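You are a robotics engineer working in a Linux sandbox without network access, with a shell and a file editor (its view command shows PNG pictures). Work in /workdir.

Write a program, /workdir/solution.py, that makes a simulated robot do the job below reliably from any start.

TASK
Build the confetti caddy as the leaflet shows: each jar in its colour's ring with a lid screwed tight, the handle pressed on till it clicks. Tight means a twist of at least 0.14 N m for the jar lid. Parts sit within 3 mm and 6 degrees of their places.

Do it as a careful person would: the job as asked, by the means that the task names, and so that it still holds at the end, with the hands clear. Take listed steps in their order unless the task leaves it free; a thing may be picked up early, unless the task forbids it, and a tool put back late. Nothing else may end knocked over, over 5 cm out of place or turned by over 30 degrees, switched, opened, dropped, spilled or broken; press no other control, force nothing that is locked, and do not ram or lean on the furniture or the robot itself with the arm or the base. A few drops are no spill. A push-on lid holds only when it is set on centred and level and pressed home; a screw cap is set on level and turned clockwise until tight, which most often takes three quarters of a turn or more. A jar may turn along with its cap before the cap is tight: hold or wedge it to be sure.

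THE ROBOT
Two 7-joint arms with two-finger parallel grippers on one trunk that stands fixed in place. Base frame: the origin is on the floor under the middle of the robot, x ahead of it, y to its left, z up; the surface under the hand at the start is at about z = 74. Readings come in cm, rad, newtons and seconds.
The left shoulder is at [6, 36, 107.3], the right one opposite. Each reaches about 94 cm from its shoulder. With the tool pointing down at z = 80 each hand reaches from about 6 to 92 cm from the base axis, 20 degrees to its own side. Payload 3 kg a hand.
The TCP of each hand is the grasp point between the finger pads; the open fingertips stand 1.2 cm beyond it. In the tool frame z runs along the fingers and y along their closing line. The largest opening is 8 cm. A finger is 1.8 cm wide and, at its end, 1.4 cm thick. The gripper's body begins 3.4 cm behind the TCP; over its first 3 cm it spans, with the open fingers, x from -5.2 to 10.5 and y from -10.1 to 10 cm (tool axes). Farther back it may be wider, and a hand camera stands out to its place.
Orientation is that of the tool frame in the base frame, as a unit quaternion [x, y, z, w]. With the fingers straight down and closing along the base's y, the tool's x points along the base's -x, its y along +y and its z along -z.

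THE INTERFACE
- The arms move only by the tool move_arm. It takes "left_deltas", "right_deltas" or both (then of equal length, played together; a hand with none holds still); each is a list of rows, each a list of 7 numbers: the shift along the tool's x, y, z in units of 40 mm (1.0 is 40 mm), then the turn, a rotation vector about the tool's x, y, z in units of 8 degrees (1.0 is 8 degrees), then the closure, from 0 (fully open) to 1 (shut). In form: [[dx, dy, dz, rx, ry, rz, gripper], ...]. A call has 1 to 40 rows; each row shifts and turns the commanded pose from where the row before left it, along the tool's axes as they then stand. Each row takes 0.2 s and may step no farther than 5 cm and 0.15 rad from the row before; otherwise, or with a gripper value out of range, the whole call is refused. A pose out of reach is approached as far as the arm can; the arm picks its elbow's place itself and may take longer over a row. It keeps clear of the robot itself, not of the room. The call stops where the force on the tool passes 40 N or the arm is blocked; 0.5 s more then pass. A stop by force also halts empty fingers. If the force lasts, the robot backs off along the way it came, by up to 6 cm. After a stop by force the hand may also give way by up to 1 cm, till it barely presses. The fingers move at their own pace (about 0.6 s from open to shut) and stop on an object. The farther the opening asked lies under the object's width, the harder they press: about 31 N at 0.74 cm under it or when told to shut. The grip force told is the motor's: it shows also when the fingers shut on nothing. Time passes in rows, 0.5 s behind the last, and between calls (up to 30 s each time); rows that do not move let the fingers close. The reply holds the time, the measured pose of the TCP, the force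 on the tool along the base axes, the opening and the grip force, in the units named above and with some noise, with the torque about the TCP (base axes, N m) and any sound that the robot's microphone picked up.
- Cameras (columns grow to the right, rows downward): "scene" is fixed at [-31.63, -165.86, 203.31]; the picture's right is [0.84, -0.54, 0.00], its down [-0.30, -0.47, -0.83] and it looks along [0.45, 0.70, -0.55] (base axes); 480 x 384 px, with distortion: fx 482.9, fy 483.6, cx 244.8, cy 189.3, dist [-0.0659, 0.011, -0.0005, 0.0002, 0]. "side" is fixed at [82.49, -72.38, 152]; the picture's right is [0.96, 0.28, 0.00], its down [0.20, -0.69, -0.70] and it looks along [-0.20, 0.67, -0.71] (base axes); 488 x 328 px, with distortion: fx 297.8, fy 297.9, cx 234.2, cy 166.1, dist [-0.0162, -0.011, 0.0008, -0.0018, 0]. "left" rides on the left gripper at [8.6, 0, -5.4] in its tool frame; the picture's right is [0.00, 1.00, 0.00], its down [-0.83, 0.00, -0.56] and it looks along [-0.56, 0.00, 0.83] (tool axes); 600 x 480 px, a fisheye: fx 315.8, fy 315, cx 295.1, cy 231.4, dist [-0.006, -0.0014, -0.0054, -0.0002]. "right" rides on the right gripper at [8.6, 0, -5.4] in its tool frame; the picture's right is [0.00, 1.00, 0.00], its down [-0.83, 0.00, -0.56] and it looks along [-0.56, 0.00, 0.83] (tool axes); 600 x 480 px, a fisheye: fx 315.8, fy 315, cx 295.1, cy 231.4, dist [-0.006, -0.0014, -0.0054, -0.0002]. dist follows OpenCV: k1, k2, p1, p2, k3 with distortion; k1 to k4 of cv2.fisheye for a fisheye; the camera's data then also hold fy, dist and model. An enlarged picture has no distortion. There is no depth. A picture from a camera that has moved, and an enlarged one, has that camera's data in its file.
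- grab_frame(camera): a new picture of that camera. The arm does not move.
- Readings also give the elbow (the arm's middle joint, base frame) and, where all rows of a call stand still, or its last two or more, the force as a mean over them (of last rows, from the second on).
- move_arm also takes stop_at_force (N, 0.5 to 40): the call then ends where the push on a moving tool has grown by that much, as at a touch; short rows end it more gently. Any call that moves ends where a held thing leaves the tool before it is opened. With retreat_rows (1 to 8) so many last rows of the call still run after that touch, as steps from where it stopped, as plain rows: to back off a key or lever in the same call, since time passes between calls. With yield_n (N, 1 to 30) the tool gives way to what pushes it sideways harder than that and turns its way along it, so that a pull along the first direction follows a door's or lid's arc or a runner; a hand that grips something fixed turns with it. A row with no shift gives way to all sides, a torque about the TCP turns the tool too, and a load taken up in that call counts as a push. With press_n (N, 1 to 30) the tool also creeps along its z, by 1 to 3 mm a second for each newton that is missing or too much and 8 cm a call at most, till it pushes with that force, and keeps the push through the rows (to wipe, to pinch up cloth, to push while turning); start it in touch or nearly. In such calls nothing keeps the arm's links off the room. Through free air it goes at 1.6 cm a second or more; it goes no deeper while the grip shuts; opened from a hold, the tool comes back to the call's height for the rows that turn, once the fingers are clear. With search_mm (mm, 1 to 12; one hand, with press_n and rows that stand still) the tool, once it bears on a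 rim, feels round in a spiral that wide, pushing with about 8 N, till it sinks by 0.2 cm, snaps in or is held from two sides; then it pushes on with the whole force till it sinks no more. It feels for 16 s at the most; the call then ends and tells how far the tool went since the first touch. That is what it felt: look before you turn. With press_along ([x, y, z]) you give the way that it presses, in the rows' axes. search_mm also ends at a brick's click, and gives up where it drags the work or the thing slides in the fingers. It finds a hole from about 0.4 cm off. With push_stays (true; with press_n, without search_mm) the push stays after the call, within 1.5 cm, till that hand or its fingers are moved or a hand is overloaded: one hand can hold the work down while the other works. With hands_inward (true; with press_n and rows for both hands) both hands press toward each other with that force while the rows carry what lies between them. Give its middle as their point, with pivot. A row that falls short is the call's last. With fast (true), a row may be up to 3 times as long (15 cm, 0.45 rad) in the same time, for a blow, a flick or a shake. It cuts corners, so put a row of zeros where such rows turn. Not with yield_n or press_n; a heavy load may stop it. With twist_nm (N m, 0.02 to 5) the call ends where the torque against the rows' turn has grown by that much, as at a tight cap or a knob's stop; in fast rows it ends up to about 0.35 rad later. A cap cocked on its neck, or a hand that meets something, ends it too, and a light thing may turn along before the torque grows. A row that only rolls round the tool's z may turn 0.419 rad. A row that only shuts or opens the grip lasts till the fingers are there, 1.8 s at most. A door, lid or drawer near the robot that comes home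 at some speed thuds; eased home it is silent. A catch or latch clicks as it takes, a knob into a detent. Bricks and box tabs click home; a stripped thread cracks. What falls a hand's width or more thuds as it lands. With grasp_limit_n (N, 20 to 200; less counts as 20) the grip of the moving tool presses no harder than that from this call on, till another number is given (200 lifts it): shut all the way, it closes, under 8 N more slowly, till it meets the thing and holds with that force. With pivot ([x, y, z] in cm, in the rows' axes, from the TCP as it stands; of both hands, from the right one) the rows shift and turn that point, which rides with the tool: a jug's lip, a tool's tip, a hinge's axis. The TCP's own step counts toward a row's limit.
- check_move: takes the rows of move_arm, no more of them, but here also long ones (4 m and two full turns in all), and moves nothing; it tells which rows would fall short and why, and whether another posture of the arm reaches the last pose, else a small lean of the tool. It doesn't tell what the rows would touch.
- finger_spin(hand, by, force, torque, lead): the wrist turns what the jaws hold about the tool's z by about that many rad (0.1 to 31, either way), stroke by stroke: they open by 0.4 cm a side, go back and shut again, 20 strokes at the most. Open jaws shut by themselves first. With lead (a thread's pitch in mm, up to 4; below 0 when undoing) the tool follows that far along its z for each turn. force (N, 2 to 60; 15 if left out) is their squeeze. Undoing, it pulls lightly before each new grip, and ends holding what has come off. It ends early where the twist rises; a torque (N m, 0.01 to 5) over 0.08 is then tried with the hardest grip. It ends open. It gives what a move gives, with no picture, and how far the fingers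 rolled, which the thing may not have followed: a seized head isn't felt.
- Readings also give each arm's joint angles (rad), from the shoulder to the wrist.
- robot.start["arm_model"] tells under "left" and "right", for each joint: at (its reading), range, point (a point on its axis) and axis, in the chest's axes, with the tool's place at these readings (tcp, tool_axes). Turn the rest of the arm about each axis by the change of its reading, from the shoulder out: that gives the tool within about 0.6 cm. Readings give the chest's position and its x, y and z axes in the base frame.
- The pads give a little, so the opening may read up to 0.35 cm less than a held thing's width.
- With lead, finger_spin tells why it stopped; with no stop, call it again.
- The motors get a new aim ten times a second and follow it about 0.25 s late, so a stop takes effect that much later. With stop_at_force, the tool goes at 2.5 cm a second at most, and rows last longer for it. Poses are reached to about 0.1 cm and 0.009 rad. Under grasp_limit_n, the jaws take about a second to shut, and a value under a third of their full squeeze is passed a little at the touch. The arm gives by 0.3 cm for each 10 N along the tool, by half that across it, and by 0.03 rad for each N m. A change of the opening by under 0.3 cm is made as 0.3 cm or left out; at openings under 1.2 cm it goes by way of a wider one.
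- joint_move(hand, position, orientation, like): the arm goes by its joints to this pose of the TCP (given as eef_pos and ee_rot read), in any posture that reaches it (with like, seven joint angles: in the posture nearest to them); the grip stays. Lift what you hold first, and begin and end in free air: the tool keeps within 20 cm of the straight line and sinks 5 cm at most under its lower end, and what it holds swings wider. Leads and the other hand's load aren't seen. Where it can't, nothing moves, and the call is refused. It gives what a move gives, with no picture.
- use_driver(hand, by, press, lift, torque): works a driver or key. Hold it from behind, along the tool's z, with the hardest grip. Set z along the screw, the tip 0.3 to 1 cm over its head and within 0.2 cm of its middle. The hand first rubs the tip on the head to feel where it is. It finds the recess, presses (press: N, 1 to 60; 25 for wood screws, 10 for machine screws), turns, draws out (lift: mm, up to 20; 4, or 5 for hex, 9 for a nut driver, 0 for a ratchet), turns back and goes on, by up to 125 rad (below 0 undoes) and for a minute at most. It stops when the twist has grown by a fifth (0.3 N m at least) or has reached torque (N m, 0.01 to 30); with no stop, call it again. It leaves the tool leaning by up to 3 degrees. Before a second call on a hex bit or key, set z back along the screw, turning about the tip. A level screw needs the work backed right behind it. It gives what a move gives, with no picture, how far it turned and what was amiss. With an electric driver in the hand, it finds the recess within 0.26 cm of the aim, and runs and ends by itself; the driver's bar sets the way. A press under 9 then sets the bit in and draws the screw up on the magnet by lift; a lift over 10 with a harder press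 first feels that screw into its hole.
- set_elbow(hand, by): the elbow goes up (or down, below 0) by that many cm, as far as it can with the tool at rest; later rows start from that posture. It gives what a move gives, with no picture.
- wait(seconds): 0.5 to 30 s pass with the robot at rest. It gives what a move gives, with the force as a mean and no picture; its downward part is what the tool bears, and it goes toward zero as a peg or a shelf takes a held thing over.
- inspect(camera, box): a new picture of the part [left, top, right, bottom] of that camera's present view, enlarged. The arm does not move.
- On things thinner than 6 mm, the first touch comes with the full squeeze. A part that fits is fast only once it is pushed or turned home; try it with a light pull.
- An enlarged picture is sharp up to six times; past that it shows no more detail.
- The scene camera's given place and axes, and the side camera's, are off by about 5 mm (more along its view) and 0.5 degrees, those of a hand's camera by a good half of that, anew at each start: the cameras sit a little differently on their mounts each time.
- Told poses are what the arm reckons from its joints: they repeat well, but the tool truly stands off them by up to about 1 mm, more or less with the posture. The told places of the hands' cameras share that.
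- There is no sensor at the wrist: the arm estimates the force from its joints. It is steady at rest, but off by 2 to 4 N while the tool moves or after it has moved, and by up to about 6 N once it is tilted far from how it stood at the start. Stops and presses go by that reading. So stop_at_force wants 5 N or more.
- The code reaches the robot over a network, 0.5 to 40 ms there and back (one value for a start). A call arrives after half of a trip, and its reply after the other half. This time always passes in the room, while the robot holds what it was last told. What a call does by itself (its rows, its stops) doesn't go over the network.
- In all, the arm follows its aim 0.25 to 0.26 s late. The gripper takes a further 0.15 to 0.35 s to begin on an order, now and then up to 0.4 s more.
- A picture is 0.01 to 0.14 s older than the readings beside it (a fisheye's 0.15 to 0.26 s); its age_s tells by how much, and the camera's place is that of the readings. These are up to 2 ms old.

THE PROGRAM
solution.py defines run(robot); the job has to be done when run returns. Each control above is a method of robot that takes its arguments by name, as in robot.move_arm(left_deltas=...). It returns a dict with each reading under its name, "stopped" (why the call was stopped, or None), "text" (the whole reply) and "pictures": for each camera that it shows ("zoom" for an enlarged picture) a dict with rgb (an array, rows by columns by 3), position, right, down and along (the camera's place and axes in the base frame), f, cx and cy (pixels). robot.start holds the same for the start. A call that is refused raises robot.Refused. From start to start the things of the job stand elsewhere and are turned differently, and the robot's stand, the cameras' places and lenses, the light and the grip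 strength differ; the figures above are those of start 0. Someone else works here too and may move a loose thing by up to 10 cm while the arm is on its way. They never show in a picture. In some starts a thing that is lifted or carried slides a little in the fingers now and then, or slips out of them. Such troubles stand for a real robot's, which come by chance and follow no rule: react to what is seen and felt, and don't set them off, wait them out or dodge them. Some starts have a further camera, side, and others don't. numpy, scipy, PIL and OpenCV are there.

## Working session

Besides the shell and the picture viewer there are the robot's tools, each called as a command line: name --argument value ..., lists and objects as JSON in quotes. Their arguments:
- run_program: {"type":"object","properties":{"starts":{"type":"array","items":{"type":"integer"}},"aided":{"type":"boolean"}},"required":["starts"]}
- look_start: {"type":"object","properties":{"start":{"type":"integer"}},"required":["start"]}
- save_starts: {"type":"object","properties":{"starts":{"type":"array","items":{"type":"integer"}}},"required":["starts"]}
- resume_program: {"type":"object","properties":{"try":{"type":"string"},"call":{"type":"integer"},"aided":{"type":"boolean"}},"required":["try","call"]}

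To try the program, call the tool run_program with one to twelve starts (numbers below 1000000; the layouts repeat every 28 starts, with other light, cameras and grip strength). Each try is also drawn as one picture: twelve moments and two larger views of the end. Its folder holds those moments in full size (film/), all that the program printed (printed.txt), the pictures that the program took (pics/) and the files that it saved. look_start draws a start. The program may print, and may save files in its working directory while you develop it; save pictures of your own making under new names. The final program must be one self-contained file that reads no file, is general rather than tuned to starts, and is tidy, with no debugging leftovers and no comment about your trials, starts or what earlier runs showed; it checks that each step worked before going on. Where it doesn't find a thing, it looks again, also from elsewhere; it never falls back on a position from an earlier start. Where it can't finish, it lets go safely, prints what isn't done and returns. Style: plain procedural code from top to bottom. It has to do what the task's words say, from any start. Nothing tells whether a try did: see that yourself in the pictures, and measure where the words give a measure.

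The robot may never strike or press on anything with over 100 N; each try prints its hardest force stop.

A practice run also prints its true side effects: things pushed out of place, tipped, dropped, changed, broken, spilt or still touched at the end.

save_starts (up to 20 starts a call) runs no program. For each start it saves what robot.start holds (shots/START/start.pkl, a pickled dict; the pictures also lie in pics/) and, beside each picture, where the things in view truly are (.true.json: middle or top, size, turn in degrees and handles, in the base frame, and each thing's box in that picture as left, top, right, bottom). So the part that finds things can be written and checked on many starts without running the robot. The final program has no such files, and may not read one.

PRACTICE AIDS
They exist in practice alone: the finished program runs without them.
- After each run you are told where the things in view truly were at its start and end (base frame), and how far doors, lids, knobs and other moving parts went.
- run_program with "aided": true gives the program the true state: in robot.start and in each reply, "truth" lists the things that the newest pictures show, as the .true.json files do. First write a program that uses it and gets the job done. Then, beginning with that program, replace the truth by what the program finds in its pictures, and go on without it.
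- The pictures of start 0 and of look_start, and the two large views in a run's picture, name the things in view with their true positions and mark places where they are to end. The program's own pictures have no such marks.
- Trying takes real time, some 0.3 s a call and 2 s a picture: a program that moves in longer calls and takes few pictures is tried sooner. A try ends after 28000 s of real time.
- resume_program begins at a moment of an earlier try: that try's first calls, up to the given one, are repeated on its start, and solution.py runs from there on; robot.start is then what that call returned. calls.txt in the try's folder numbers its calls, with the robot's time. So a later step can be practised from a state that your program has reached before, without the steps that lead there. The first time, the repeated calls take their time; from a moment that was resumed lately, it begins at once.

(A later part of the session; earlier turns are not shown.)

```bash
cd /workdir && cat src/20_find.py src/30_arms.py
```

```text
# ---------------------------------------------------------------- finding the parts

def others(*skipped):
    return [part for part in parts if not any(part is other for other in skipped)]


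def slabs(*skipped):
    """What lies flat on the table: (pose of the top's middle, half sizes)."""
    plates = [part for part in others(*skipped) if part['kind'] == 'plate']
    return [(scene[name], *SLABS[name][:2]) for name in SLABS if name in scene] + [(part['pose'], 6.25, 12.5) for part in plates]


def ground(points):
    """The height of the table, or of what lies flat on it, under some points."""
    return np.max([np.where((np.abs((points - p) @ R)[..., :2] < size).all(-1), p[2], TABLE) for (p, R), *size in slabs()], 0)


def part_in(name):
    return next((part for part in parts if part['seat'] == name), None)


def seat_for(name):
    _, place, height, depth, mark = SEATS[name]
    p, R = compose(scene['base'], (np.array([*place, height - BASE_TOP]), LEVEL))
    return dict(name=name, pose=(p, R), depth=depth, mark=mark)


def sits_in(part, name):
    p, R = compose(invert(seat_for(name)['pose']), part['pose'])
    return np.linalg.norm(p) < .45 and tilt_of((p, R)) < .1


def resting(kind, places, R):
    """The middles of a part that rests at these places in this attitude."""
    axis = R[:, 2]
    rims = np.array([(radius, height) for radius, *ends in BULK[kind] for height in ends])
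    lowest = rims @ [unit(axis[2] * axis - UP), axis]
    lowest = lowest[lowest[:, 2].argmin()]
    height = ground(places + lowest)
    if axis[2] > .99 and kind == 'pillar':
        height = height - .9 * (height > MAT_TOP + .5)
    if axis[2] > .99 and kind in TOOL_HOLES:
        height = np.where(height == SLABS['stand'][2], MAT_TOP, height)
    return np.concatenate([places[..., :2], (height - lowest[2])[..., None]], -1)


def on_ground(kind, pose):
    """A part that was measured a little too low is raised onto what it rests on."""
    sunk = resting(kind, *pose)[2] - pose[0][2]
    return pose[0] + UP * sunk * (0 < sunk < .4), pose[1]


def lies_flat(kind, pose):
    """Whether a part lies on its side on even ground, as nearly as its pose can be measured."""
    if kind not in LYING or abs(tilt_of(pose) - np.radians(LYING[kind])) > .1:
        return False
    heights = ground(pose[0] + np.outer([-.45, .45], LENGTHS[kind] * pose[1][:, 2]))
    return heights[0] == heights[1] and abs(resting(kind, *pose)[2] - pose[0][2]) < .4


def colour_map(view):
    """For each pixel, the number of the nearest of the TINTS, counted from 1; 0 where the picture is blanked."""
    if 'colours' not in view['fields']:
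        tints = tint(np.float32(cv2.medianBlur(view['rgb'], 5))) - scene['wood'][view['hand']]
        nearest = np.argmin([((tints - np.float32(t)) ** 2).sum(2) for t in TINTS.values()], 0)
        view['fields']['colours'] = np.uint8((nearest + 1) * np.isfinite(view['smooth'][..., 0]))
    return view['fields']['colours']


def colour_share(colours, views, points):
    """The share of the views in which each point has one of these colours."""
    wanted = np.array([False] + [name in colours for name in TINTS])
    shown = np.array([sample(colour_map(view), project(view, points), 0, cv2.INTER_NEAREST) for view in views])
    return wanted[shown].sum(0) / np.maximum((shown > 0).sum(0), min(len(views), 2))


def spine(kind, pose, count=5):
    return pose[0][..., None, :] + np.linspace(-.28, .28, count)[:, None] * LENGTHS[kind] * pose[1][:, 2]


def within(part, points, margin):
    x, y, z = np.moveaxis((points - part['pose'][0]) @ part['pose'][1], -1, 0)
    return np.any([(np.hypot(x, y) < radius + margin) & (low - margin < z) & (z < high + margin)
                   for radius, low, high in BULK[part['kind']]], 0)


def unobstructed(view, kind, point, *skipped):
    """A copy of a view of something at a point, in which the parts that may stand before it are blanked."""
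    hidden, sight = np.zeros(view['smooth'].shape[:2], np.uint8), point - view['eye']
    floor = point[2] if kind in FLAT_EDGES else min(ground(point), point[2])
    for part in others(*skipped):
        p, R = part['pose']
        points = p + surface(part['kind']) @ R.T
        points = points[(points[:, 2] > floor + .15) & (unit(points - view['eye']) @ view['axes'][2] > .3)]
        if len(points) and (kind in FLAT_EDGES or np.linalg.norm((p - view['eye'])[:2]) < np.linalg.norm(sight[:2]) + 1):
            cover(hidden, view, points)
    hidden = cv2.dilate(hidden, np.ones((5, 5)))
    return dict(view, smooth=np.where(hidden[..., None], np.nan, view['smooth']), floor=floor, fields={})


def best_views(views, point, count):
    """The nearest views that show a point."""
    showing = [view for view in views if np.isfinite(sample(view['smooth'], project(view, point))).all()]
    return sorted(showing, key=lambda view: np.linalg.norm(view['eye'] - point))[:count]


def search(kind, colours, views, attitudes, share):
    """Tries a kind of part all over the work surface; gives the poses that match the pictures, the best first."""
    mat = scene['mat']
    places = mat[0] + flat_grid(0, SLABS['mat'][0] + 11, SLABS['mat'][1] + 11, .3).reshape(-1, 3) @ mat[1].T
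    middles = resting(kind, places, attitudes[0])
    before_leaflet = ((places - scene['first mat'][0]) @ scene['first mat'][1])[:, 0] < 20 + LENGTHS[kind] / 2
    free = before_leaflet & (colour_share(colours, views, middles) > share - .1)
    for part in parts:
        free[free] = ~within(part, middles[free], .2)
    places, found = places[free], []
    tiles = np.floor(places[:, :2] / 4) @ [1, 1000]
    for R in attitudes:
        middles = resting(kind, places, R)
        likely = colour_share(colours, views, spine(kind, (middles, R))).mean(1) > share
        for tile in np.unique(tiles[likely]):
            centres = middles[likely & (tiles == tile)]
            scores = sum(edge_scores(view, kind, R, centres, .15) for view in best_views(views, centres.mean(0), 4)) / 4
            found.append((np.max(scores), (centres[np.argmax(scores)], R)))
    kept = []
    for score, pose in sorted(found, key=lambda pair: -pair[0]):
        if score > .15 and sum(np.linalg.norm(pose[0] - other[0]) < 2 for other in kept) < 2:
            kept.append(pose)
    return kept


def settle(kind, colours, pose, views):
    """Fits a resting part to the pictures; gives the match, the kind and the pose.

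    A jar that was to get a lid is tried with it and without; it can only have fallen over once the lid was on.
    An upright tool is also tried on top of its stand.
    """
    freedom = [.4, .4, .05, 0, 0, 0] if abs(pose[1][2, 2]) > .99 else [.5, .5, .3, .15, .15, .15]
    kinds = ('jar', 'closed jar')[int(tilt_of(pose) > .7):] if 'jar' in kind and colours in lidded else (kind,)
    starts = [pose] + [raised(pose, SLABS['stand'][2] - MAT_TOP)] * bool(kind in TOOL_HOLES and tilt_of(pose) < .1)
    fits = [(kind, on_ground(kind, fit(kind, start, views, freedom))) for kind in kinds for start in starts]
    return max(((match(kind, pose, views), kind, pose) for kind, pose in fits), key=lambda found: found[0])


def count_of(kind, colours):
    """How many parts of a kind are known; a closed jar counts as a lid, too."""
    return sum(kind in part['kind'] and part['colours'] == colours or (kind, part['kind']) == ('lid', 'closed jar')
               for part in parts)


def attitudes_at(kind, degrees):
    bearings = np.radians(np.arange(0, 180 if (kind, degrees) == ('pillar', 90) else 360, 45 if kind == 'lid' else 15))
    return [tipped(np.radians(degrees), bearing) for bearing in (bearings if degrees % 180 else [0])]


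def in_seat(name, views):
    """The likeliest pose of a part in a seat; a jar may lean in its ring, a tool may stand beside its hole in the base."""
    kind, (p, _) = SEATS[name][0], seat_for(name)['pose']
    leans = [(0, 0)] + [(10, .23), (15, .35)] * (kind == 'jar') + [(6, .9), (11, .9)] * (kind in TOOL_HOLES)
    poses = [(p + 1.1 * (R[:, 2] - UP) + rise * UP, R) for tilt, rise in leans for R in attitudes_at(kind, tilt)]
    views = [dict(view, floor=ground(p)) for view in best_views(views, p, 4)]
    return max(poses, key=lambda pose: sum(edge_scores(view, kind, pose[1], pose[0][None], .15)[0] for view in views))


def plausible(kind, pose, quality):
    """Whether a part can be at a pose: not inside something else, nor where the bare room looked like it from the first."""
    points, axis = pose[0] + surface(kind) @ pose[1].T, spine(kind, pose)
    over_plate = [compose(invert(part['pose']), pose)[0][:2] for part in parts if part['kind'] == 'plate']
    if kind == 'lid' and any(np.linalg.norm(place - ring) < 1.3 for place in over_plate for ring in RINGS.values()):
        return False
    if any(within(part, axis, .3).any() for part in parts) or tilt_of(pose) > .35 and (points[:, 2] < ground(points) - .3).mean() > .25:
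        return False
    views = [dict(view, floor=ground(pose[0])) for view in best_views(first_look['views'], pose[0], 4)]
    return not views or any(within(part, axis, .5).any() for part in first_look['parts']) or settle(kind, (), pose, views)[0] < .7 * quality


def find_parts(kind, colours, count, views, least):
    """Adds the parts of a kind that are not known yet. Unusual attitudes are tried only while no clear match is found."""
    rounds = {'lid': [(0, 20), (70, 90)], 'handle': [(0, 87), (70, 105)], 'pillar': [(0,), (90, 75, 60)]}.get(
        kind, [(0, 180), (90, 78, 66, 54), (42, 30, 18)])
    wanted, fits = lambda: count > count_of(kind, colours), []
    seats = [in_seat(name, views) for name in SEATS if SEATS[name][0] == kind != 'lid' and not part_in(name)
             and (kind != 'jar' or part_in('well plate') and name.replace('silver', 'white').startswith(colours))]

    def take_best(least):
        for merit, quality, found, pose in sorted(fits, key=lambda one: -one[0]):
            if wanted() and merit > least and plausible(found, pose, quality):
                LOG.append((kind, merit, quality, pose))  #dbg
                pose = right_way_up(pose, views) if kind == 'lid' else pose
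                parts.append(dict(kind=found, colours=colours, pose=pose, name=kind, seat=None))

    for tilts, share in itertools.product(rounds, (.65, .4)):
        if wanted():
            poses = [pose for tilt in tilts for pose in search(kind, colours, views, attitudes_at(kind, tilt), share)[:25]]
            for pose in poses + [pose for pose in seats if colour_share(colours, views, spine(kind, pose)).max() > share - .2]:
                near = [dict(view, floor=ground(pose[0])) for view in best_views(views, pose[0], 4)]
                quality, found, pose = settle(kind, colours, pose, near)
                doubts = (share < .5) + sum(np.linalg.norm(pose[0] - p) < .7 and pose[1][:, 2] @ R[:, 2] > 0 for p, R in misses)
                fits.append((quality + .05 * (tilt_of(pose) < .04) - .1 * doubts, quality, found, pose))
            take_best(.45)
    take_best(least + .2 * (kind == 'lid'))


def right_way_up(pose, views):
    """A lid's pose, turned over if the pictures show its hollow on the other side."""
    def evidence(pose):
        facing = [view for view in best_views(views, pose[0], 4) if unit(pose[0] - view['eye']) @ pose[1][:, 2] > .45]
        return (match('hollow', (pose[0], pose[1] @ DOWN), facing) - .3) * len(facing)
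    return max(pose, (pose[0], pose[1] @ DOWN), key=evidence)


def tints_at(views, points):
    return middle_value(np.vstack([tint(sample(view['smooth'], project(view, points))) for view in views]))


def find_plate(views):
    """Adds the loose well plate, found by its six rings; their colours tell which way round it lies."""
    step, (p, R) = .3, scene['mat']
    places = flat_grid(p + UP * (BASE_TOP - MAT_TOP), 27, 51, step)
    rings = np.zeros(places.shape[:2], np.float32)
    for tile in itertools.product(*([slice(i, i + 20) for i in range(0, n, 20)] for n in rings.shape)):
        centres = places[tile].reshape(-1, 3)
        for view in best_views(views, centres.mean(0), 4):
            rings[tile] += edge_scores(view, 'ring', LEVEL, centres, .15).reshape(rings[tile].shape)
    turns = turn(np.radians(np.arange(-90, 90, 2))[:, None] * UP)
    shifts = np.round(np.array(list(RINGS.values())) @ turns[:, :2, :2].transpose(0, 2, 1) / step).astype(int)
    scores = np.array([sum(np.roll(rings, -shift, (0, 1)) for shift in six) for six in shifts])
    which, *where = np.unravel_index(scores.argmax(), scores.shape)
    views = best_views(views, places[tuple(where)], 5)
    p, R = fit('plate', (places[tuple(where)], turns[which]), views, [.4, .4, .1, .005, .005, .04])
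    blue, gold = (tints_at(views, p + circle_edges(*RINGS[name], 0, 2.4)[:, :3] @ R.T)[1] for name in ('blue', 'gold'))
    LOG.append(('plate', match('plate', (p, R), views), blue, gold))  #dbg
    if match('plate', (p, R), views) > .35:
        parts.append(dict(kind='plate', colours=(), pose=(p, R if blue > gold else R * [-1, -1, 1]), name='plate', seat=None))


def label_shade(jar, views):
    """How much brighter a jar's label is than the confetti above it."""
    (p, R), shades = jar['pose'], []
    for view in best_views(views, p, 6):
        view, axis = unobstructed(view, 'jar', p, jar), R[:, 2]
        facing = unit(np.cross(axis, np.cross(view['eye'] - p, axis)))
        front = p + 1.9 * turn(np.linspace(-.7, .7, 7)[:, None] * axis) @ facing
        label, confetti = (sample(view['smooth'], project(view, front + np.linspace(*band, 9)[:, None, None] * axis))
                           for band in ((-1.5, 1.1), (1.8, 2.8)))
        shades.append(np.log(middle_value(label.sum(2)) / middle_value(confetti.sum(2))))
    return middle_value(np.concatenate(shades))


def name_jars(views):
    """Names the jars by colour. Silver and white differ in their labels, so both are named only when both are known."""
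    pale = [part for part in parts if 'jar' in part['kind'] and part['colours'] == ('white',)]
    loose = sorted((jar for jar in pale if not jar['seat']), key=lambda jar: label_shade(jar, views))
    for jar, name in zip(loose * (len(pale) == 2), [name for name in ('silver jar', 'white jar') if not part_in(name)]):
        jar['name'] = name
    for part in parts:
        if 'jar' in part['kind'] and part['colours'] != ('white',):
            part['name'] = part['colours'][0] + ' jar'
# ---------------------------------------------------------------- moving the arms

def tool_pose(hand):
    return np.array(readings[hand + '_eef_pos'], float), Rotation.from_quat(readings[hand + '_ee_rot']).as_matrix()


def pointing(yaw, tilt=0, bearing=0):
    """A tool orientation: straight down and rolled by yaw, then tilted so that the fingers point toward a bearing."""
    return tipped(-tilt, bearing) @ turn(UP * yaw) @ DOWN


def raised(pose, height):
    return pose[0] + UP * height, pose[1]


def posture(hand, p, R):
    """For tool poses: how far the arm is stretched, whether its wrist can take them, the wrist's place and the forearm's way."""
    dot = lambda a, b: (a * b).sum(-1, keepdims=True)
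    along, shoulder = R[..., 2], SHOULDERS[hand]
    outward = unit(p - 20.7 * along - shoulder)
    offset = -unit(outward - dot(outward, along) * along)
    for _ in range(8):
        wrist = p - 20.7 * along + 8.8 * offset
        stretch, way = np.linalg.norm(wrist - shoulder, axis=-1, keepdims=True), unit(wrist - shoulder)
        bend = np.arccos(np.clip((stretch ** 2 + 39.3 ** 2 - 32.7 ** 2) / (2 * stretch * 39.3), -1, 1)) + .21
        forearm = np.cos(bend) * way - np.sin(bend) * unit(UP - way[..., 2:] * way)
        offset = unit(offset - unit(forearm - dot(forearm, along) * along))
    roll = -SIDE[hand] * np.arctan2(dot(np.cross(offset, R[..., 0]), along), dot(offset, R[..., 0]))
    roll = (roll + 1.25 * np.pi) % (2 * np.pi) - np.pi
    easy = (np.abs(roll) < 2.65) & (dot(forearm, along) < .95) & (dot(offset, outward * [1, 1, 0]) < 0)
    return stretch[..., 0], easy[..., 0], wrist, forearm


def within_reach(hand, pose, limit=71.8):
    """A tool pose, shifted toward the shoulder or away from it as far as the arm's length demands."""
    p, R = pose
    while excess := (stretch := posture(hand, p, R)[0]) - np.clip(stretch, FOLDED, limit):
        p = p + (excess + .02 * np.sign(excess)) * unit((SHOULDERS[hand] - p) * [1, 1, 0])
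    return p, R


def tilt_and_yaw(hand, pose):
    """Splits an orientation into tilt and yaw; the yaw wraps round where the wrist's roll ends."""
    p, R = pose
    tilt = swing(-UP, R[:, 2])
    level = turn(-tilt) @ R
    middle = np.arctan2(*(p - SHOULDERS[hand])[1::-1]) - SIDE[hand] * np.pi / 4
    return np.append(tilt, (np.arctan2(-level[1, 0], -level[0, 0]) - middle + np.pi) % (2 * np.pi) - np.pi + middle)


def line(hand, start, end, step=4.5):
    """The poses along a straight move that starts and ends gently."""
    a, b = tilt_and_yaw(hand, start), tilt_and_yaw(hand, end)
    steps = max(np.linalg.norm(end[0] - start[0]) / step, (np.linalg.norm((b - a)[:3]) + abs((b - a)[3])) / .14)
    count = int(1.25 * steps) + 1
    shares = np.cumsum(np.minimum(np.minimum(np.arange(count) + 1, count - np.arange(count)), max(count / 5, 1)))
    between = lambda t: (start[0] + (end[0] - start[0]) * t, turn((a + (b - a) * t)[:3]) @ pointing((a + (b - a) * t)[3]))
    return [within_reach(hand, between(t)) for t in shares / shares[-1]]


def rows_for(hand, path):
    poses = [tool_pose(hand), *path]
    steps = [compose(invert(a), b) for a, b in zip(poses, poses[1:])]
    return [[*(p / 4).tolist(), *(Rotation.from_matrix(R).as_rotvec(degrees=True) / 8).tolist(), closures[hand]]
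            for p, R in steps]


def play(robot, paths, **options):
    """Takes the hands along their paths; tells why they were stopped, if they were."""
    count = max(len(path) for path in paths.values())
    rows = {hand: rows_for(hand, path + path[-1:] * (count - len(path))) for hand, path in paths.items()}
    for first in range(0, count, 40):
        readings.update(robot.move_arm(**{hand + '_deltas': rows[hand][first:first + 40] for hand in rows}, **options))
        sounds.append(str(readings.pop('heard', '')))
        log_move(paths, options)  #dbg
        if readings['stopped']:
            break
    return readings['stopped']


def move(robot, **routes):
    """Moves the hands through free air by way of the given poses."""
    paths, routes = {}, {hand: [within_reach(hand, pose) for pose in route] for hand, route in routes.items()}
    for hand, route in routes.items():
        paths[hand] = []
        for start, end in zip([tool_pose(hand), *route], route):
            paths[hand] += line(hand, start, end) + [end]
    stopped = play(robot, paths)
    for hand, route in routes.items():
        if not stopped and .3 < np.linalg.norm(route[-1][0] - tool_pose(hand)[0]) < 3:
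            stopped = play(robot, {hand: line(hand, tool_pose(hand), route[-1])})
        p, R = compose(invert(route[-1]), tool_pose(hand))
        if stopped or np.linalg.norm(p) > 1.2 or Rotation.from_matrix(R).magnitude() > .08:
            raise Trouble(f'the {hand} arm did not get to its aim: {str(stopped or "it fell short")[:90]}')


def raise_elbow(robot, hand):
    """Keeps the shoulder from drifting into a flipped posture, in which the arm cannot reach across."""
    if abs(readings[hand + '_joint angles'][2]) > .6:
        readings.update(robot.set_elbow(hand=hand, by=20))


def feel(robot, hand, end, force, step=.4):
    """Moves slowly toward a pose until the tool meets something; tells whether it did."""
    return bool(play(robot, {hand: line(hand, tool_pose(hand), end, step)}, stop_at_force=force))


def press(robot, hand, force, path=None, **options):
    """Pushes straight down with a steady force, at rest or along a path."""
    pose = tool_pose(hand)
    return play(robot, {hand: path or [pose] * 8}, press_n=force, press_along=(-pose[1][2]).tolist(), **options)


def set_grip(robot, hand, width, **options):
    closures[hand] = float(np.clip(1 - width / 8, 0, 1))
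    play(robot, {hand: [tool_pose(hand)]}, **options)
    return readings[hand + '_gripper_width']


def wide_view(robot, hand):
    return make_view(robot.grab_frame(camera=hand)['pictures'][hand], hand, readings[hand + '_gripper_width'])


def close_view(robot, hand, point, radius):
    """An enlarged picture of what lies within a radius of a point."""
    lens, (p, R) = robot.start['pictures'][hand], tool_pose(hand)
    camera = dict(eye=p + R @ CAMERA_PLACE, axes=CAMERA_AXES @ R.T, f=(lens['f'], lens['f']),
                  middle=(lens['cx'], lens['cy']), fisheye=lens['dist'].tolist())
    size = np.array(lens['rgb'].shape[1::-1])
    half = np.clip(lens['f'] * np.arctan(radius / np.linalg.norm(point - camera['eye'])), 50, size.min() / 2 - 5)
    middle = np.clip(project(camera, point), half, size - half)
    box = [int(x) for x in (*(middle - half), *(middle + half))]
    return make_view(robot.inspect(camera=hand, box=box)['pictures']['zoom'], hand, readings[hand + '_gripper_width'])
```

```bash
cd /workdir && cat src/40_plan.py src/50_survey.py
```

```text
# ---------------------------------------------------------------- keeping clear of things

def block(pose, half_x, half_y, radius, top):
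    """An obstacle: a rounded rectangle that reaches from the floor up to top."""
    return [*pose[0][:2], np.arctan2(pose[1][1, 0], pose[1][0, 0]), half_x, half_y, radius, top]


def backdrop():
    """The bins and the leaflet, which stand behind the place where the mat was first seen."""
    middles = [compose(scene['first mat'], (np.array([front + 31, (right + left) / 2, 0]), LEVEL)) for front, right, left, _ in BACKDROP]
    return [block(middle, 30, (left - right) / 2 - 1, 1, top) for middle, (_, right, left, top) in zip(middles, BACKDROP)]


def obstacles(*skipped):
    blocks = [*backdrop(), block(scene['mat'], 200, 200, 0, TABLE), block(scene['base'], 0, 0, .7, POST_TOP)]
    blocks += [block(pose, half_x, half_y, .2, pose[0][2]) for pose, half_x, half_y in slabs(*skipped)]
    for part in others(*skipped):
        p, R = part['pose']
        for radius, low, high in BULK[part['kind']]:
            ends = p + np.outer([low, high], R[:, 2])
            run = (ends[1] - ends[0])[:2]
            flat = (ends.mean(0), turn(UP * np.arctan2(run[1], run[0])))
            top = ends[:, 2].max() + radius * np.hypot(*R[:2, 2])
            rounding = radius * abs(R[2, 2])
            blocks.append(block(flat, np.hypot(*run) / 2, radius - rounding, rounding + .3, top + .05))
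    return np.array(blocks, np.float32)


def distances(points, blocks):
    """How far each point is from the nearest obstacle."""
    x, y, yaw, half_x, half_y, radius, top = np.asarray(blocks, np.float32).T
    dx, dy, dz = (points[..., i, None].astype(np.float32) - c for i, c in enumerate((x, y, top)))
    signed = lambda a, b: np.hypot(np.maximum(a, 0), np.maximum(b, 0)) + np.minimum(np.maximum(a, b), 0)
    flat = signed(np.abs(dx * np.cos(yaw) + dy * np.sin(yaw)) - half_x, np.abs(dy * np.cos(yaw) - dx * np.sin(yaw)) - half_y)
    return signed(flat - radius, dz).min(-1)


@functools.cache
def hand_points(width):
    """Points on the gripper in the tool frame, and the room that each of them needs."""
    boxes = hand_boxes(width)
    fingers = np.vstack([box_points(low, high, .8) for low, high in boxes[:6]])
    body = np.vstack([*(box_points(low, high, 1.5) for low, high in boxes[6:]),
                      *(circle_edges(0, 0, z, 4.4)[:, :3] for z in (-10.5, -12.5, -14.5, -17, -20, -23, -26, -29))])
    return np.vstack([fingers, body]), np.repeat([.15, .5], [len(fingers), len(body)])


def drawn_back(tool, distance):
    """A tool pose moved away from what lies between the fingers: at first as nearly upward as these allow, then straight up."""
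    p, R = tool
    return p + min(distance, 4) * unit(UP - R[2, 1] * R[:, 1]) + max(distance - 4, 0) * UP, R


def spare_room(tool, points, needs, blocks):
    """How much more room than they need the gripper's points have at a tool pose, and on the way there if that is slanted."""
    places = [drawn_back(tool, distance)[0] for distance in ((0, 2, 4) if abs(tool[1][2, 1]) > .15 else (0,))]
    return distances(np.array(places)[:, None] + points @ tool[1].T, blocks).min(0) - needs


def room(hand, tool, points, needs, blocks):
    """How much more room than they need the gripper, its load and the arm have at a tool pose."""
    _, _, wrist, forearm = posture(hand, *tool)
    arm = np.array([tool[0] - 20.7 * tool[1][:, 2], wrist, wrist - 10 * forearm, wrist - 20 * forearm])
    return min((distances(tool[0] + points @ tool[1].T, blocks) - needs).min(), distances(arm, blocks).min() - 7)


def travel(robot, hand, goal):
    """Goes up, across above everything in the way, and down to a tool pose."""
    raise_elbow(robot, hand)
    points, needs = hand_points(max(readings[hand + '_gripper_width'], 8 * (1 - closures[hand])))
    load = loads.get(hand)
    if load:
        carried = load['grasp'][0] + surface(load['kind']) @ load['grasp'][1].T
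        points, needs = np.vstack([points, carried]), np.append(needs, np.full(len(carried), .5))
    blocks, start = obstacles(*loads.values()), tool_pose(hand)
    a, b = tilt_and_yaw(hand, start), tilt_and_yaw(hand, goal)
    # From one tilt to another the tool passes through upright, or the wrist might flip.
    upright = min(np.linalg.norm(tilt[:3]) for tilt in (a, b, a - b)) > .25
    between = [((start[0] + goal[0]) / 2, pointing((a[3] + b[3]) / 2))] * bool(upright)
    free = lambda poses, blocks: all(room(hand, pose, points, needs, blocks) > 1.2
                                     for ends in itertools.pairwise(poses) for pose in line(hand, *ends, 2))
    # A way is given by its height and by how far ahead it may pass; low and direct ways are tried first.
    lowest = start[0][2] if load else max(start[0][2], goal[0][2])
    ways = itertools.product(np.arange(lowest, 125, 2), scene['base'][0][0] + np.array([60, 3, -5, -13]))
    for level, ahead in sorted(ways, key=lambda way: way[0] + .3 * sum(max(p[0] - way[1], 0) for p, _ in (start, goal))):
        across = [(np.array([min(p[0], ahead), p[1], level]), R) for p, R in (start, *between, goal)]
        route = [raised(start, level - start[0][2]), *across, raised(goal, level - goal[0][2]), goal]
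        if free(across, blocks) and all(free(leg, blocks[len(BACKDROP):]) for leg in (route[:2], route[-3:-1])):
            return move(robot, **{hand: [b for a, b in zip([start, *route], route) if b is goal or not np.allclose(a[0], b[0])
                                         or not np.allclose(a[1], b[1])]})
    raise Trouble(f'no free way for the {hand} hand')


def park(robot, hand):
    if np.linalg.norm(tool_pose(hand)[0] - PARKED[hand][0]) > 3:
        travel(robot, hand, PARKED[hand])


# ---------------------------------------------------------------- choosing grasps

def held_at(height, pitch, shy):
    """A part's pose in the tool frame: gripped at a height, slanted by pitch, and with the pads shy of its axis."""
    R = turn([0, pitch, 0]) @ DOWN
    return UP * .25 - height * R[:, 2] + shy * np.sign(R[2, 0]) * R[:, 0], R


def clashes(kind, grasp, width):
    """Whether a held part would reach into the gripper."""
    boxes = hand_boxes(width + .1) + np.repeat([0, .3], [6, 5])[:, None, None] * [[-1], [1]]
    placed = (grasp[0] + surface(kind) @ grasp[1].T)[:, None]
    return ((placed > boxes[:, 0]) & (placed < boxes[:, 1])).all(2).any()


def centred(grasp):
    """A part's pose in the tool frame once the fingers have shut on it and lined it up."""
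    p, R = grasp
    kept = [1, 0, 1] if abs(R[1, 2]) < .7 else [0, 1, 0]
    return p * [1, 0, 1], turn(swing(R[:, 2], unit(R[:, 2] * kept))) @ R


def grasps(kind):
    """The usual ways to hold a part: its pose in the tool frame, the width gripped, the fingers' play, the hold's drawback."""
    found = []
    for height, width, steepest, penalty in GRIPS[kind]:
        for pitch in np.radians(np.arange(-steepest, steepest + 1, 7.5)):
            # The fingertips must not reach past the underside of a lying part.
            shy = max(0, .9 * (abs(np.sin(pitch)) + abs(np.cos(pitch))) - width / 2 + .27) * (abs(pitch) > .7)
            found.append(dict(grasp=held_at(height, pitch, shy), width=width, play=PLAY, penalty=penalty + shy))
    return [way for way in found if not clashes(kind, way['grasp'], way['width'])]


def opening(kind, pose, way):
    """How wide the fingers open to come or go; they have to pass the knob of a standing handle."""
    return max(way['width'], 3 * (kind == 'handle' and tilt_of(pose) < .5)) + way['play']


def tool_choices(pose, grasp, turns=AROUND):
    """The tool poses all round a part's axis that hold it in a given way."""
    p, R = pose
    if abs(R[2, 2]) < .995:
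        R = tipped(tilt_of(pose), np.arctan2(R[1, 2], R[0, 2])) @ turn(UP * np.arctan2(R[1, 2], R[0, 2]))
    R = R @ turn(turns[:, None] * UP) @ grasp[1].T
    return p - R @ grasp[0], R


def near_blocks(blocks, point):
    return blocks[[distances(point, [b]) < 33 for b in blocks]]


def shortfalls(hand, places, Rs, blocks):
    """By how much tool poses lie beyond what an arm can do (below 0 if it can), and how awkward they are for it."""
    stretch, easy, wrist, _ = posture(hand, places, Rs)
    tilts = np.arccos(np.clip(-Rs[:, 2, 2], -1, 1))
    cramped = FOLDED + .5 - np.linalg.norm((wrist - SHOULDERS[hand])[:, :2], axis=1)
    beyond = np.max([stretch - 71.6, cramped, 5 * (tilts - 1.2), -27 - places[:, 1] * SIDE[hand], 7 - distances(wrist, blocks),
                     np.where(easy, -1, 2)], 0)
    strain = np.maximum(0, np.maximum(stretch - 67, cramped + 4)) ** 3 / 20
    return beyond, 3 * tilts ** 2 + 3 * Rs[:, 2, 1] ** 2 + .2 * (1 + Rs[:, 0, 0]) + strain


def grasp_costs(part, pose, ways, blocks):
    """How awkward it is to hold a part at a pose: by hand, way of holding, and turn round the part's axis."""
    blocks, back = near_blocks(blocks, pose[0]), backdrop()
    costs = np.full((2, len(ways), len(AROUND)), np.inf)
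    for g, way in enumerate(ways):
        places, Rs = tool_choices(pose, way['grasp'])
        points, needs = hand_points(opening(part['kind'], pose, way))
        beyond, awkward = np.swapaxes([shortfalls(hand, places, Rs, blocks) for hand in HANDS], 0, 1)
        for a in np.flatnonzero(beyond.min(0) < 0):
            placed = places[a] + points @ Rs[a].T
            if placed[:, 2].min() > TABLE and (spare := spare_room((places[a], Rs[a]), points, needs, blocks)).min() >= 0:
                cost = way['penalty'] + max(0, 2 - distances(placed, back).min()) ** 2 + 4 * max(0, .15 - spare.min())
                cost += 2 * max(0, 1 - spare[placed[:, 2] > pose[0][2] - .3].min()) ** 2
                costs[:, g, a] = np.where(beyond[:, a] < 0, cost + awkward[:, a], np.inf)
    return costs


def tight_grasps(part, blocks, askew):
    """Searches finely for ways to take a lying part out of a tight spot: with less play, shallow, askew, or by both ends."""
    kind, pose, blocks = part['kind'], part['pose'], near_blocks(blocks, part['pose'][0])
    walls = blocks[blocks[:, 6] > pose[0][2]]
    gap = lambda p, R: distances(p + surface(kind) @ R.T, walls).min() if len(walls) else 0
    least_gap = min(gap(*pose), 0) - .5

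    def way_for(x, grip, side):
        (height, leeway, width, slant, across), (shift, pitch, roll, skew, shy) = grip, x
        p, R = held_at(height + leeway * shift, side * np.radians(90 + slant * pitch), shy * (.3 + width / 8 + .17 * (kind in TOOL_HOLES)))
        grasp = turn(UP * skew) @ (p - UP * .25) + UP * .25, turn(UP * (skew + np.radians(across))) @ R @ turn(UP * ((1 - side) * np.pi / 2 + roll))
        play = min(round(.7 + width / np.cos(skew) - width + 1.8 * abs(np.tan(skew)), 1), 8 - width)
        return dict(grasp=grasp, width=width, play=play, penalty=3 + shy + abs(skew) * LENGTHS[kind])

    def badness(x, hand, grip, side):
        way = way_for(x, grip, side)
        places, Rs = tool_choices(pose, way['grasp'], AROUND[:1])
        points, needs = hand_points(opening(kind, pose, way))
        beyond, awkward = shortfalls(hand, places, Rs, blocks)
        spare = min(spare_room((places[0], Rs[0]), points, needs, blocks).min(), -beyond[0], .4)
        # The fingers swing a part that they take askew into line, which needs room, too.
        swung = centred(way['grasp'])
        jammed = max(0, least_gap - gap(*compose((places[0], Rs[0]), swung))) + 5 * clashes(kind, swung, way['width'])
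        return way['penalty'] + min(awkward[0], 9) - 30 * spare + 10 * (spare < 0) + 10 * jammed

    limits, hands = [(-1, 1), (-1, 1), (-.8, .8), (-askew, askew), (0, 1)], [hand for hand in HANDS if pose[0][1] * SIDE[hand] > -8]
    improve = lambda *choice: differential_evolution(badness, limits, choice, maxiter=40, popsize=6, seed=0, polish=False).x
    return [way_for(improve(hand, grip, side), grip, side) for hand, grip, side in itertools.product(hands, TIGHT_GRIPS[kind], (-1, 1))]


def rests_for(part, lying):
    """Free places where a part can be put down to be taken up again in another way, or by the other hand."""
    kind, blocks = part['kind'], obstacles(part)
    spots = scene['base'][0] + np.array([(x, y, 0) for x in (-15.5, -11) for y in range(-24, 25, 4)]) @ scene['base'][1].T
    free = np.minimum(distances(spots * [1, 1, 0] + UP * 75.2, blocks[blocks[:, 6] > 75]), 8) - np.abs(spots[:, 1]) / 20
    chosen = []
    for spot in spots[np.argsort(-free)]:
        if len(chosen) < 4 and all(np.linalg.norm(spot - other) > 5 + 2 * len(chosen) for other in chosen):
            chosen.append(spot)
    if lying:
        attitudes = [tipped(np.radians(LYING[kind]), bearing) for bearing in np.arange(8) * np.pi / 4] if kind in LYING else []
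    else:
        attitudes = [LEVEL] * (kind in ('jar', 'closed jar', 'lid', 'handle'))
    poses = [(resting(kind, spot, R), R) for spot in chosen for R in attitudes]
    rests = [dict(pose=pose, depth=0, mark=None) for pose in poses
             if distances(pose[0] + surface(kind) @ pose[1].T, blocks[blocks[:, 6] > 75]).min() > 1]
    holes = [seat_for(name) for name in SEATS if kind == SEATS[name][0] == 'pillar' and not lying and not part_in(name)]
    return rests + holes


def stop_costs(part, stop, ways):
    """The grasp costs at a seat or a rest. The handle and the lids go on only in a grip that is upright enough not to swivel."""
    ways = [dict(way, grasp=centred(way['grasp'])) for way in ways]
    slanted = np.array([way['grasp'][1][2, 2] > {'post': -.96, 'jar': -.85}.get(stop['mark'], 2) for way in ways])
    return np.where(slanted[:, None], np.inf, grasp_costs(part, stop['pose'], ways, obstacles(part)))


def plan(part, goals, daring=0):
    """The next move that brings a part toward one of its goals, by way of three rests at most. None if there is no way.

    Where it is hemmed in, the margins round its neighbours are given up step by step (daring).
    """
    ways, blocks = grasps(part['kind']), obstacles(part)
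    blocks[:, 5:] -= daring * np.array([1, .3])
    over_turns = lambda costs: costs if part['kind'] == 'plate' else costs.min(2, keepdims=True)
    starts = [part['pose']] + [(part['pose'][0], part['pose'][1] @ DOWN)] * (part['kind'] == 'pillar')
    firsts = [grasp_costs(part, pose, ways, blocks) for pose in starts]
    if goals and np.min(firsts) > 7 and .7 < tilt_of(part['pose']) < 2.4:
        ways += tight_grasps(part, blocks, .4 + 1.3 * daring)
        firsts = [grasp_costs(part, pose, ways, blocks) for pose in starts]
    stops, tables, best = [], [], (np.inf,)
    for stage in range(3 if goals and np.isfinite(firsts).any() else 0):
        more = rests_for(part, lying=stage == 2) if stage else goals
        stops, tables = stops + more, tables + [stop_costs(part, stop, ways) for stop in more]
        links = np.array([[(over_turns(a) + over_turns(b)).min() + REGRASP for b in tables] for a in tables])
        onward = np.where(np.arange(len(stops)) < len(goals), 0, np.inf)
        for _ in range(3):
            onward = np.minimum(onward, (links + onward).min(1))
        for start, first in zip(starts, firsts):
            for stop, table, rest in zip(stops, tables, onward):
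                total = over_turns(first) + over_turns(table) + rest
                if total.min() < best[0]:
                    best = total.min(), np.unravel_index(total.argmin(), total.shape), start, first, stop, table
        if best[0] < REGRASP * (1 + 2 * stage):
            break
    if np.isinf(best[0]):
        return plan(part, goals, daring + .17) if goals and daring < .3 else None
    cost, (h, g, a), start, first, stop, table = best
    grasp, plate = ways[g]['grasp'], part['kind'] == 'plate'
    take = tool_choices(start, grasp)[1][a if plate else first[h, g].argmin()]
    gives = tool_choices(stop['pose'], centred(grasp))[1]
    return dict(ways[g], cost=cost + 50 * daring, hand=HANDS[h], grasp=(grasp[0], take.T @ start[1]), start=start, stop=stop,
                take=take, give=gives[a if plate else table[h, g].argmin()], arc=gives[free_arc(table[h, g])])


def plan_push(part):
    """A push of the shut fingers on an end of a lying part that gets it out of a tight spot: (hand, from, to), or None."""
    kind, (p, R), blocks = part['kind'], part['pose'], obstacles(part)
    body = p + surface(kind) @ R.T
    walls, best = blocks[:, 6] > body[:, 2].min() + .5, (0, None)
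    gap = lambda shift: distances(body + shift, blocks[walls]).min()
    freedom = lambda shift: min(distances(p + shift, [one for one in blocks[len(BACKDROP):] if one[6] > 78]), 8)
    sides = [turn(UP * yaw) @ turn([0, np.pi / 2, 0]) @ turn(UP * lean) for yaw in AROUND[::6] for lean in (0, .13)]
    for end in -1, 1:
        costs, radius = 0, BULK[kind][0][0]
        ways = [dict(grasp=(UP * (.7 + .3 * radius) + aside * radius * np.cross(UP, S[:, 2]) - end * (LENGTHS[kind] / 2 + 2.4) * S[:, 2], S),
                     width=0, play=0, penalty=4 * abs(aside)) for S in sides for aside in (0, -.5, .5)]
        for shift in -end * np.arange(0, 21, 2)[:, None] * unit(R[:, 2] * [1, 1, 0]):
            costs = np.maximum(costs, grasp_costs(part, (p + shift, R), ways, blocks))
            if gap(shift) < min(gap(0), 0) - .2 or ground(p + shift) != ground(p):
                break
            merit = freedom(shift) - freedom(0) - 1 - .1 * (costs.min() + np.linalg.norm(shift))
            if merit > best[0]:
                h, g, a = np.unravel_index(costs.argmin(), costs.shape)
                places, Rs = tool_choices(part['pose'], ways[g]['grasp'])
                best = merit, (HANDS[h], (places[a], Rs[a]), (places[a] + shift + unit(shift), Rs[a]))
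    return best[1]


def free_arc(costs):
    """The longest clockwise run of turns round a part's axis that are all nearly as good as the best one."""
    free, count = costs < costs.min() + 3, len(costs)
    runs = [list(itertools.takewhile(lambda i: free[i], np.arange(first, first - count, -1) % count)) for first in range(count)]
    return max(runs, key=len)




# ---------------------------------------------------------------- looking round

def sweep(robot, middle, rows, sides, height):
    """Takes pictures with both hands at each distance ahead (rows) and to the side."""
    views = []
    for i, side in enumerate(sides):
        for x in rows[::(-1) ** i]:
            for hand in HANDS:
                raise_elbow(robot, hand)
            move(robot, **{hand: [(np.array([x, middle + SIDE[hand] * side, height]), DOWN)] for hand in HANDS})
            views += [wide_view(robot, hand) for hand in HANDS]
    return views


def find_base(views, mat):
    yaws = np.arctan2(mat[1][1, 0], mat[1][0, 0]) + np.radians(np.arange(-30, 31, 3))
    base, _ = find_slab('base', views, mat[0], 17, 44, yaws)
    base = lock_on('base', base, best_views(views, base[0], 4), 2, .25, turn(np.arange(-.3, .31, .02)[:, None] * UP))
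    return fit('base', base, best_views(views, base[0], 4), [.4, .4, .05, 0, 0, .02])


def find_work(robot, shift):
    """Finds the mat and the base, and measures the cameras' mounts by looking at the base from several sides."""
    views = sweep(robot, shift, [44, 56], [17], 105)
    mat, _ = find_slab('mat', views, np.array([65, 0]), 45, 75, np.radians(np.arange(-12, 13, 2)))
    base = find_base(views, mat)
    if match('base', base, views) < .3:
        raise Trouble('the base is not in sight')
    scene.update({'mat': mat, 'first mat': mat, 'base': base})
    for hand in HANDS:
        park(robot, OTHER[hand])
        for yaw, tilt, back, height in (-90, 10, 2, 99), (-20, 25, 16, 95), (50, 0, 4, 99):
            yaw, tilt, bearing = np.radians([yaw * SIDE[hand], tilt, -25 * SIDE[hand]])
            pose = base[0] * [1, 1, 0] + height * UP - back * heading(yaw), pointing(yaw, tilt, bearing)
            move(robot, **{hand: [within_reach(hand, pose, 70)]})
            views += [close_view(robot, hand, base[0], 14), wide_view(robot, hand)]
    base, count = calibrate(views, calibrate(views, base)[0])
    if count < 3:
        raise Trouble("the base's holes do not show")
    mat = lock_on('mat', mat, views, 2, .25, turn(np.arange(-.06, .061, .01)[:, None] * UP))
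    scene['base'], scene['first mat'] = base, fit('mat', mat, views, [1, 1, 0, 0, 0, .01])
    scene['wood'] = {hand: tints_at([view for view in views if view['hand'] == hand],
                                    base[0] + flat_grid(0, 5, 11, 1).reshape(-1, 3) @ base[1].T) for hand in HANDS}


def track_caddy(views, reach):
    """Measures anew where the base lies, or the plate on it; the seated parts go with it. Tells how well it matches."""
    plate = part_in('well plate')
    kind, pose = ('plate', plate['pose']) if plate else ('base', scene['base'])
    views = [unobstructed(view, kind, pose[0]) for view in views]
    found = pose
    for wide, step, turns in [(reach, .3, np.arange(-12, 13) * .025)] * (reach > 2) + [(min(reach, 2), .15, np.arange(-5, 6) * .012)]:
        found = lock_on(kind, found, views, wide, step, turn(turns[:, None] * UP))
    found = fit(kind, found, views, [.2, .2, .15, 0, 0, .015], .25)
    quality = match(kind, found, views)
    note('caddy', kind=kind, before=pose, pose=found, quality=quality, seen=share_seen(kind, found, views[0]))  #dbg
    if quality > .3:
        scene['base'] = raised(found, scene['base'][0][2] - pose[0][2])
        for part in parts:
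            part['pose'] = seat_for(part['seat'])['pose'] if part['seat'] else part['pose']
    return quality


def find_fixtures(views):
    """Measures anew where the caddy, the mat and the pillars' rack lie."""
    near = best_views(views, scene['base'][0], 4)
    if track_caddy(near, 2) < .55 and track_caddy(near, 11) < .3:
        raise Trouble('the caddy is not where it was')
    mat = lock_on('mat', scene['mat'], views, 11, .4, turn(np.arange(-.24, .25, .015)[:, None] * UP))
    mat = fit('mat', mat, views, [1, 1, 0, 0, 0, .02], .6)
    if 'stand' in scene:
        scene['stand'] = compose(mat, compose(invert(scene['mat']), scene['stand']))
    scene['mat'] = mat
    yaws = np.arctan2(mat[1][1, 0], mat[1][0, 0]) + np.radians(np.arange(-6, 7, 3))
    scene['rack'], _ = find_slab('rack', views, mat[0], 14, 41, yaws)


def fit_resting(kind, start, views):
    """Fits a resting part to the pictures; one that nearly stands upright or lies flat is taken to do so exactly."""
    if kind == 'plate':
        return fit(kind, start, views, [.2, .2, .05, .005, .005, .02], .3)
    p, R = pose = fit(kind, start, views, [.15, .15, .06, .06, .06, .06], .25)
    if tilt_of(pose) < .08 and tilt_of(start) < .2:
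        pose = fit(kind, (np.append(p[:2], start[0][2]), turn(swing(R[:, 2], UP)) @ R), views, [.2, .2, .04, 0, 0, 0], .2)
    elif lies_flat(kind, pose):
        R = tipped(np.radians(LYING[kind]) - tilt_of(pose), np.arctan2(R[1, 2], R[0, 2])) @ R
        pose = fit(kind, (resting(kind, p, R), R), views, [.2, .2, .04, 0, 0, .06], .2)
    return pose


def refit(part, views):
    """Measures a resting part's pose anew; tells how well it matches the pictures."""
    kind, (p, R) = part['kind'], part['pose']
    views = [unobstructed(view, kind, p, part) for view in views]
    fits = [fit_resting(kind, start, views) for start in ((p, R), lock_on(kind, (p, R), views, .5, .1))]
    quality, pose = max(((match(kind, pose, views), pose) for pose in fits), key=lambda found: found[0])
    part['pose'] = pose = on_ground(kind, pose)
    note('refit', kind=kind, before=(p, R), pose=pose, quality=quality, seen=share_seen(kind, pose, views[-1]))  #dbg
    return quality


def check_seats(views):
    """Measures the seated parts anew. One that is off its seat counts as loose again; one that is gone is forgotten."""
    covered = ('plate', 'pillar') if part_in('well plate') else ()
    for part in [part for part in parts if part['seat'] and part['kind'] not in covered]:
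        near = best_views(views, part['pose'][0], 6)
        if 'jar' in part['kind'] and not part.get('fast'):
            clear = [unobstructed(view, 'jar', part['pose'][0], part) for view in near]
            part['kind'] = settle('jar', part['colours'], part['pose'], clear)[1]
        if part['kind'] in TOOL_HOLES:
            part['pose'] = in_seat(part['seat'], views)
        if refit(part, near) < .2:
            parts[:] = others(part)
        elif sits_in(part, part['seat']):
            part['pose'] = seat_for(part['seat'])['pose']
        else:
            part['seat'] = None


def survey(robot):
    """Looks over the whole work surface and finds all loose parts anew; from further places, too, if some are missing."""
    for hand in HANDS:
        park(robot, hand)
        set_grip(robot, hand, 8)
    x, y, _ = scene['base'][0]
    parts[:], views = [part for part in parts if part['seat']], []
    for ahead, sides, least in (0, [40, 17], .34), (-4, [28, 46], .29), (2, [34, 14], .23):
        views += sweep(robot, y, [max(x - 28 + ahead, 38), x - 16 + ahead, x - 4 + ahead], sides, 97)
        find_fixtures(views)
        check_seats(views)
        if not count_of('plate', ()):
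            find_plate(views)
        for kind, colours, count in STOCK:
            find_parts(kind, colours, count, views, least)
        if count_of('plate', ()) and all(count_of(kind, colours) >= count for kind, colours, count in STOCK):
            if not first_look['views']:
                first_look.update(views=views, parts=[dict(part) for part in parts])
            break
    name_jars(views)
    for part, name in itertools.product(parts, SEATS):
        if part['name'] in (name, 'pillar') and SEATS[name][0] in part['kind'] and sits_in(part, name):
            part.update(seat=name, pose=seat_for(name)['pose'])
    tools = [part['pose'][0] for part in parts if part['kind'] in TOOL_HOLES and not part['seat'] and tilt_of(part['pose']) < .2]
    if len(tools) == 2 and np.linalg.norm(tools[0] - tools[1]) < 7:
        yaw = np.arctan2(*(tools[0] - tools[1])[1::-1]) + np.pi / 2
        scene['stand'] = np.append(np.mean(tools, 0)[:2], SLABS['stand'][2]), turn(UP * yaw)
    if 'stand' in scene:
        near = best_views(views, scene['stand'][0], 6)
        stand = lock_on('stand', scene['stand'], near, 1, .15, turn(np.arange(-8, 9)[:, None] * .03 * UP))
        scene['stand'] = fit('stand', stand, near, [.2, .2, 0, 0, 0, .03])
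    note('survey', scene=scene, parts=parts, mounts=mounts, views=len(views))  #dbg
```

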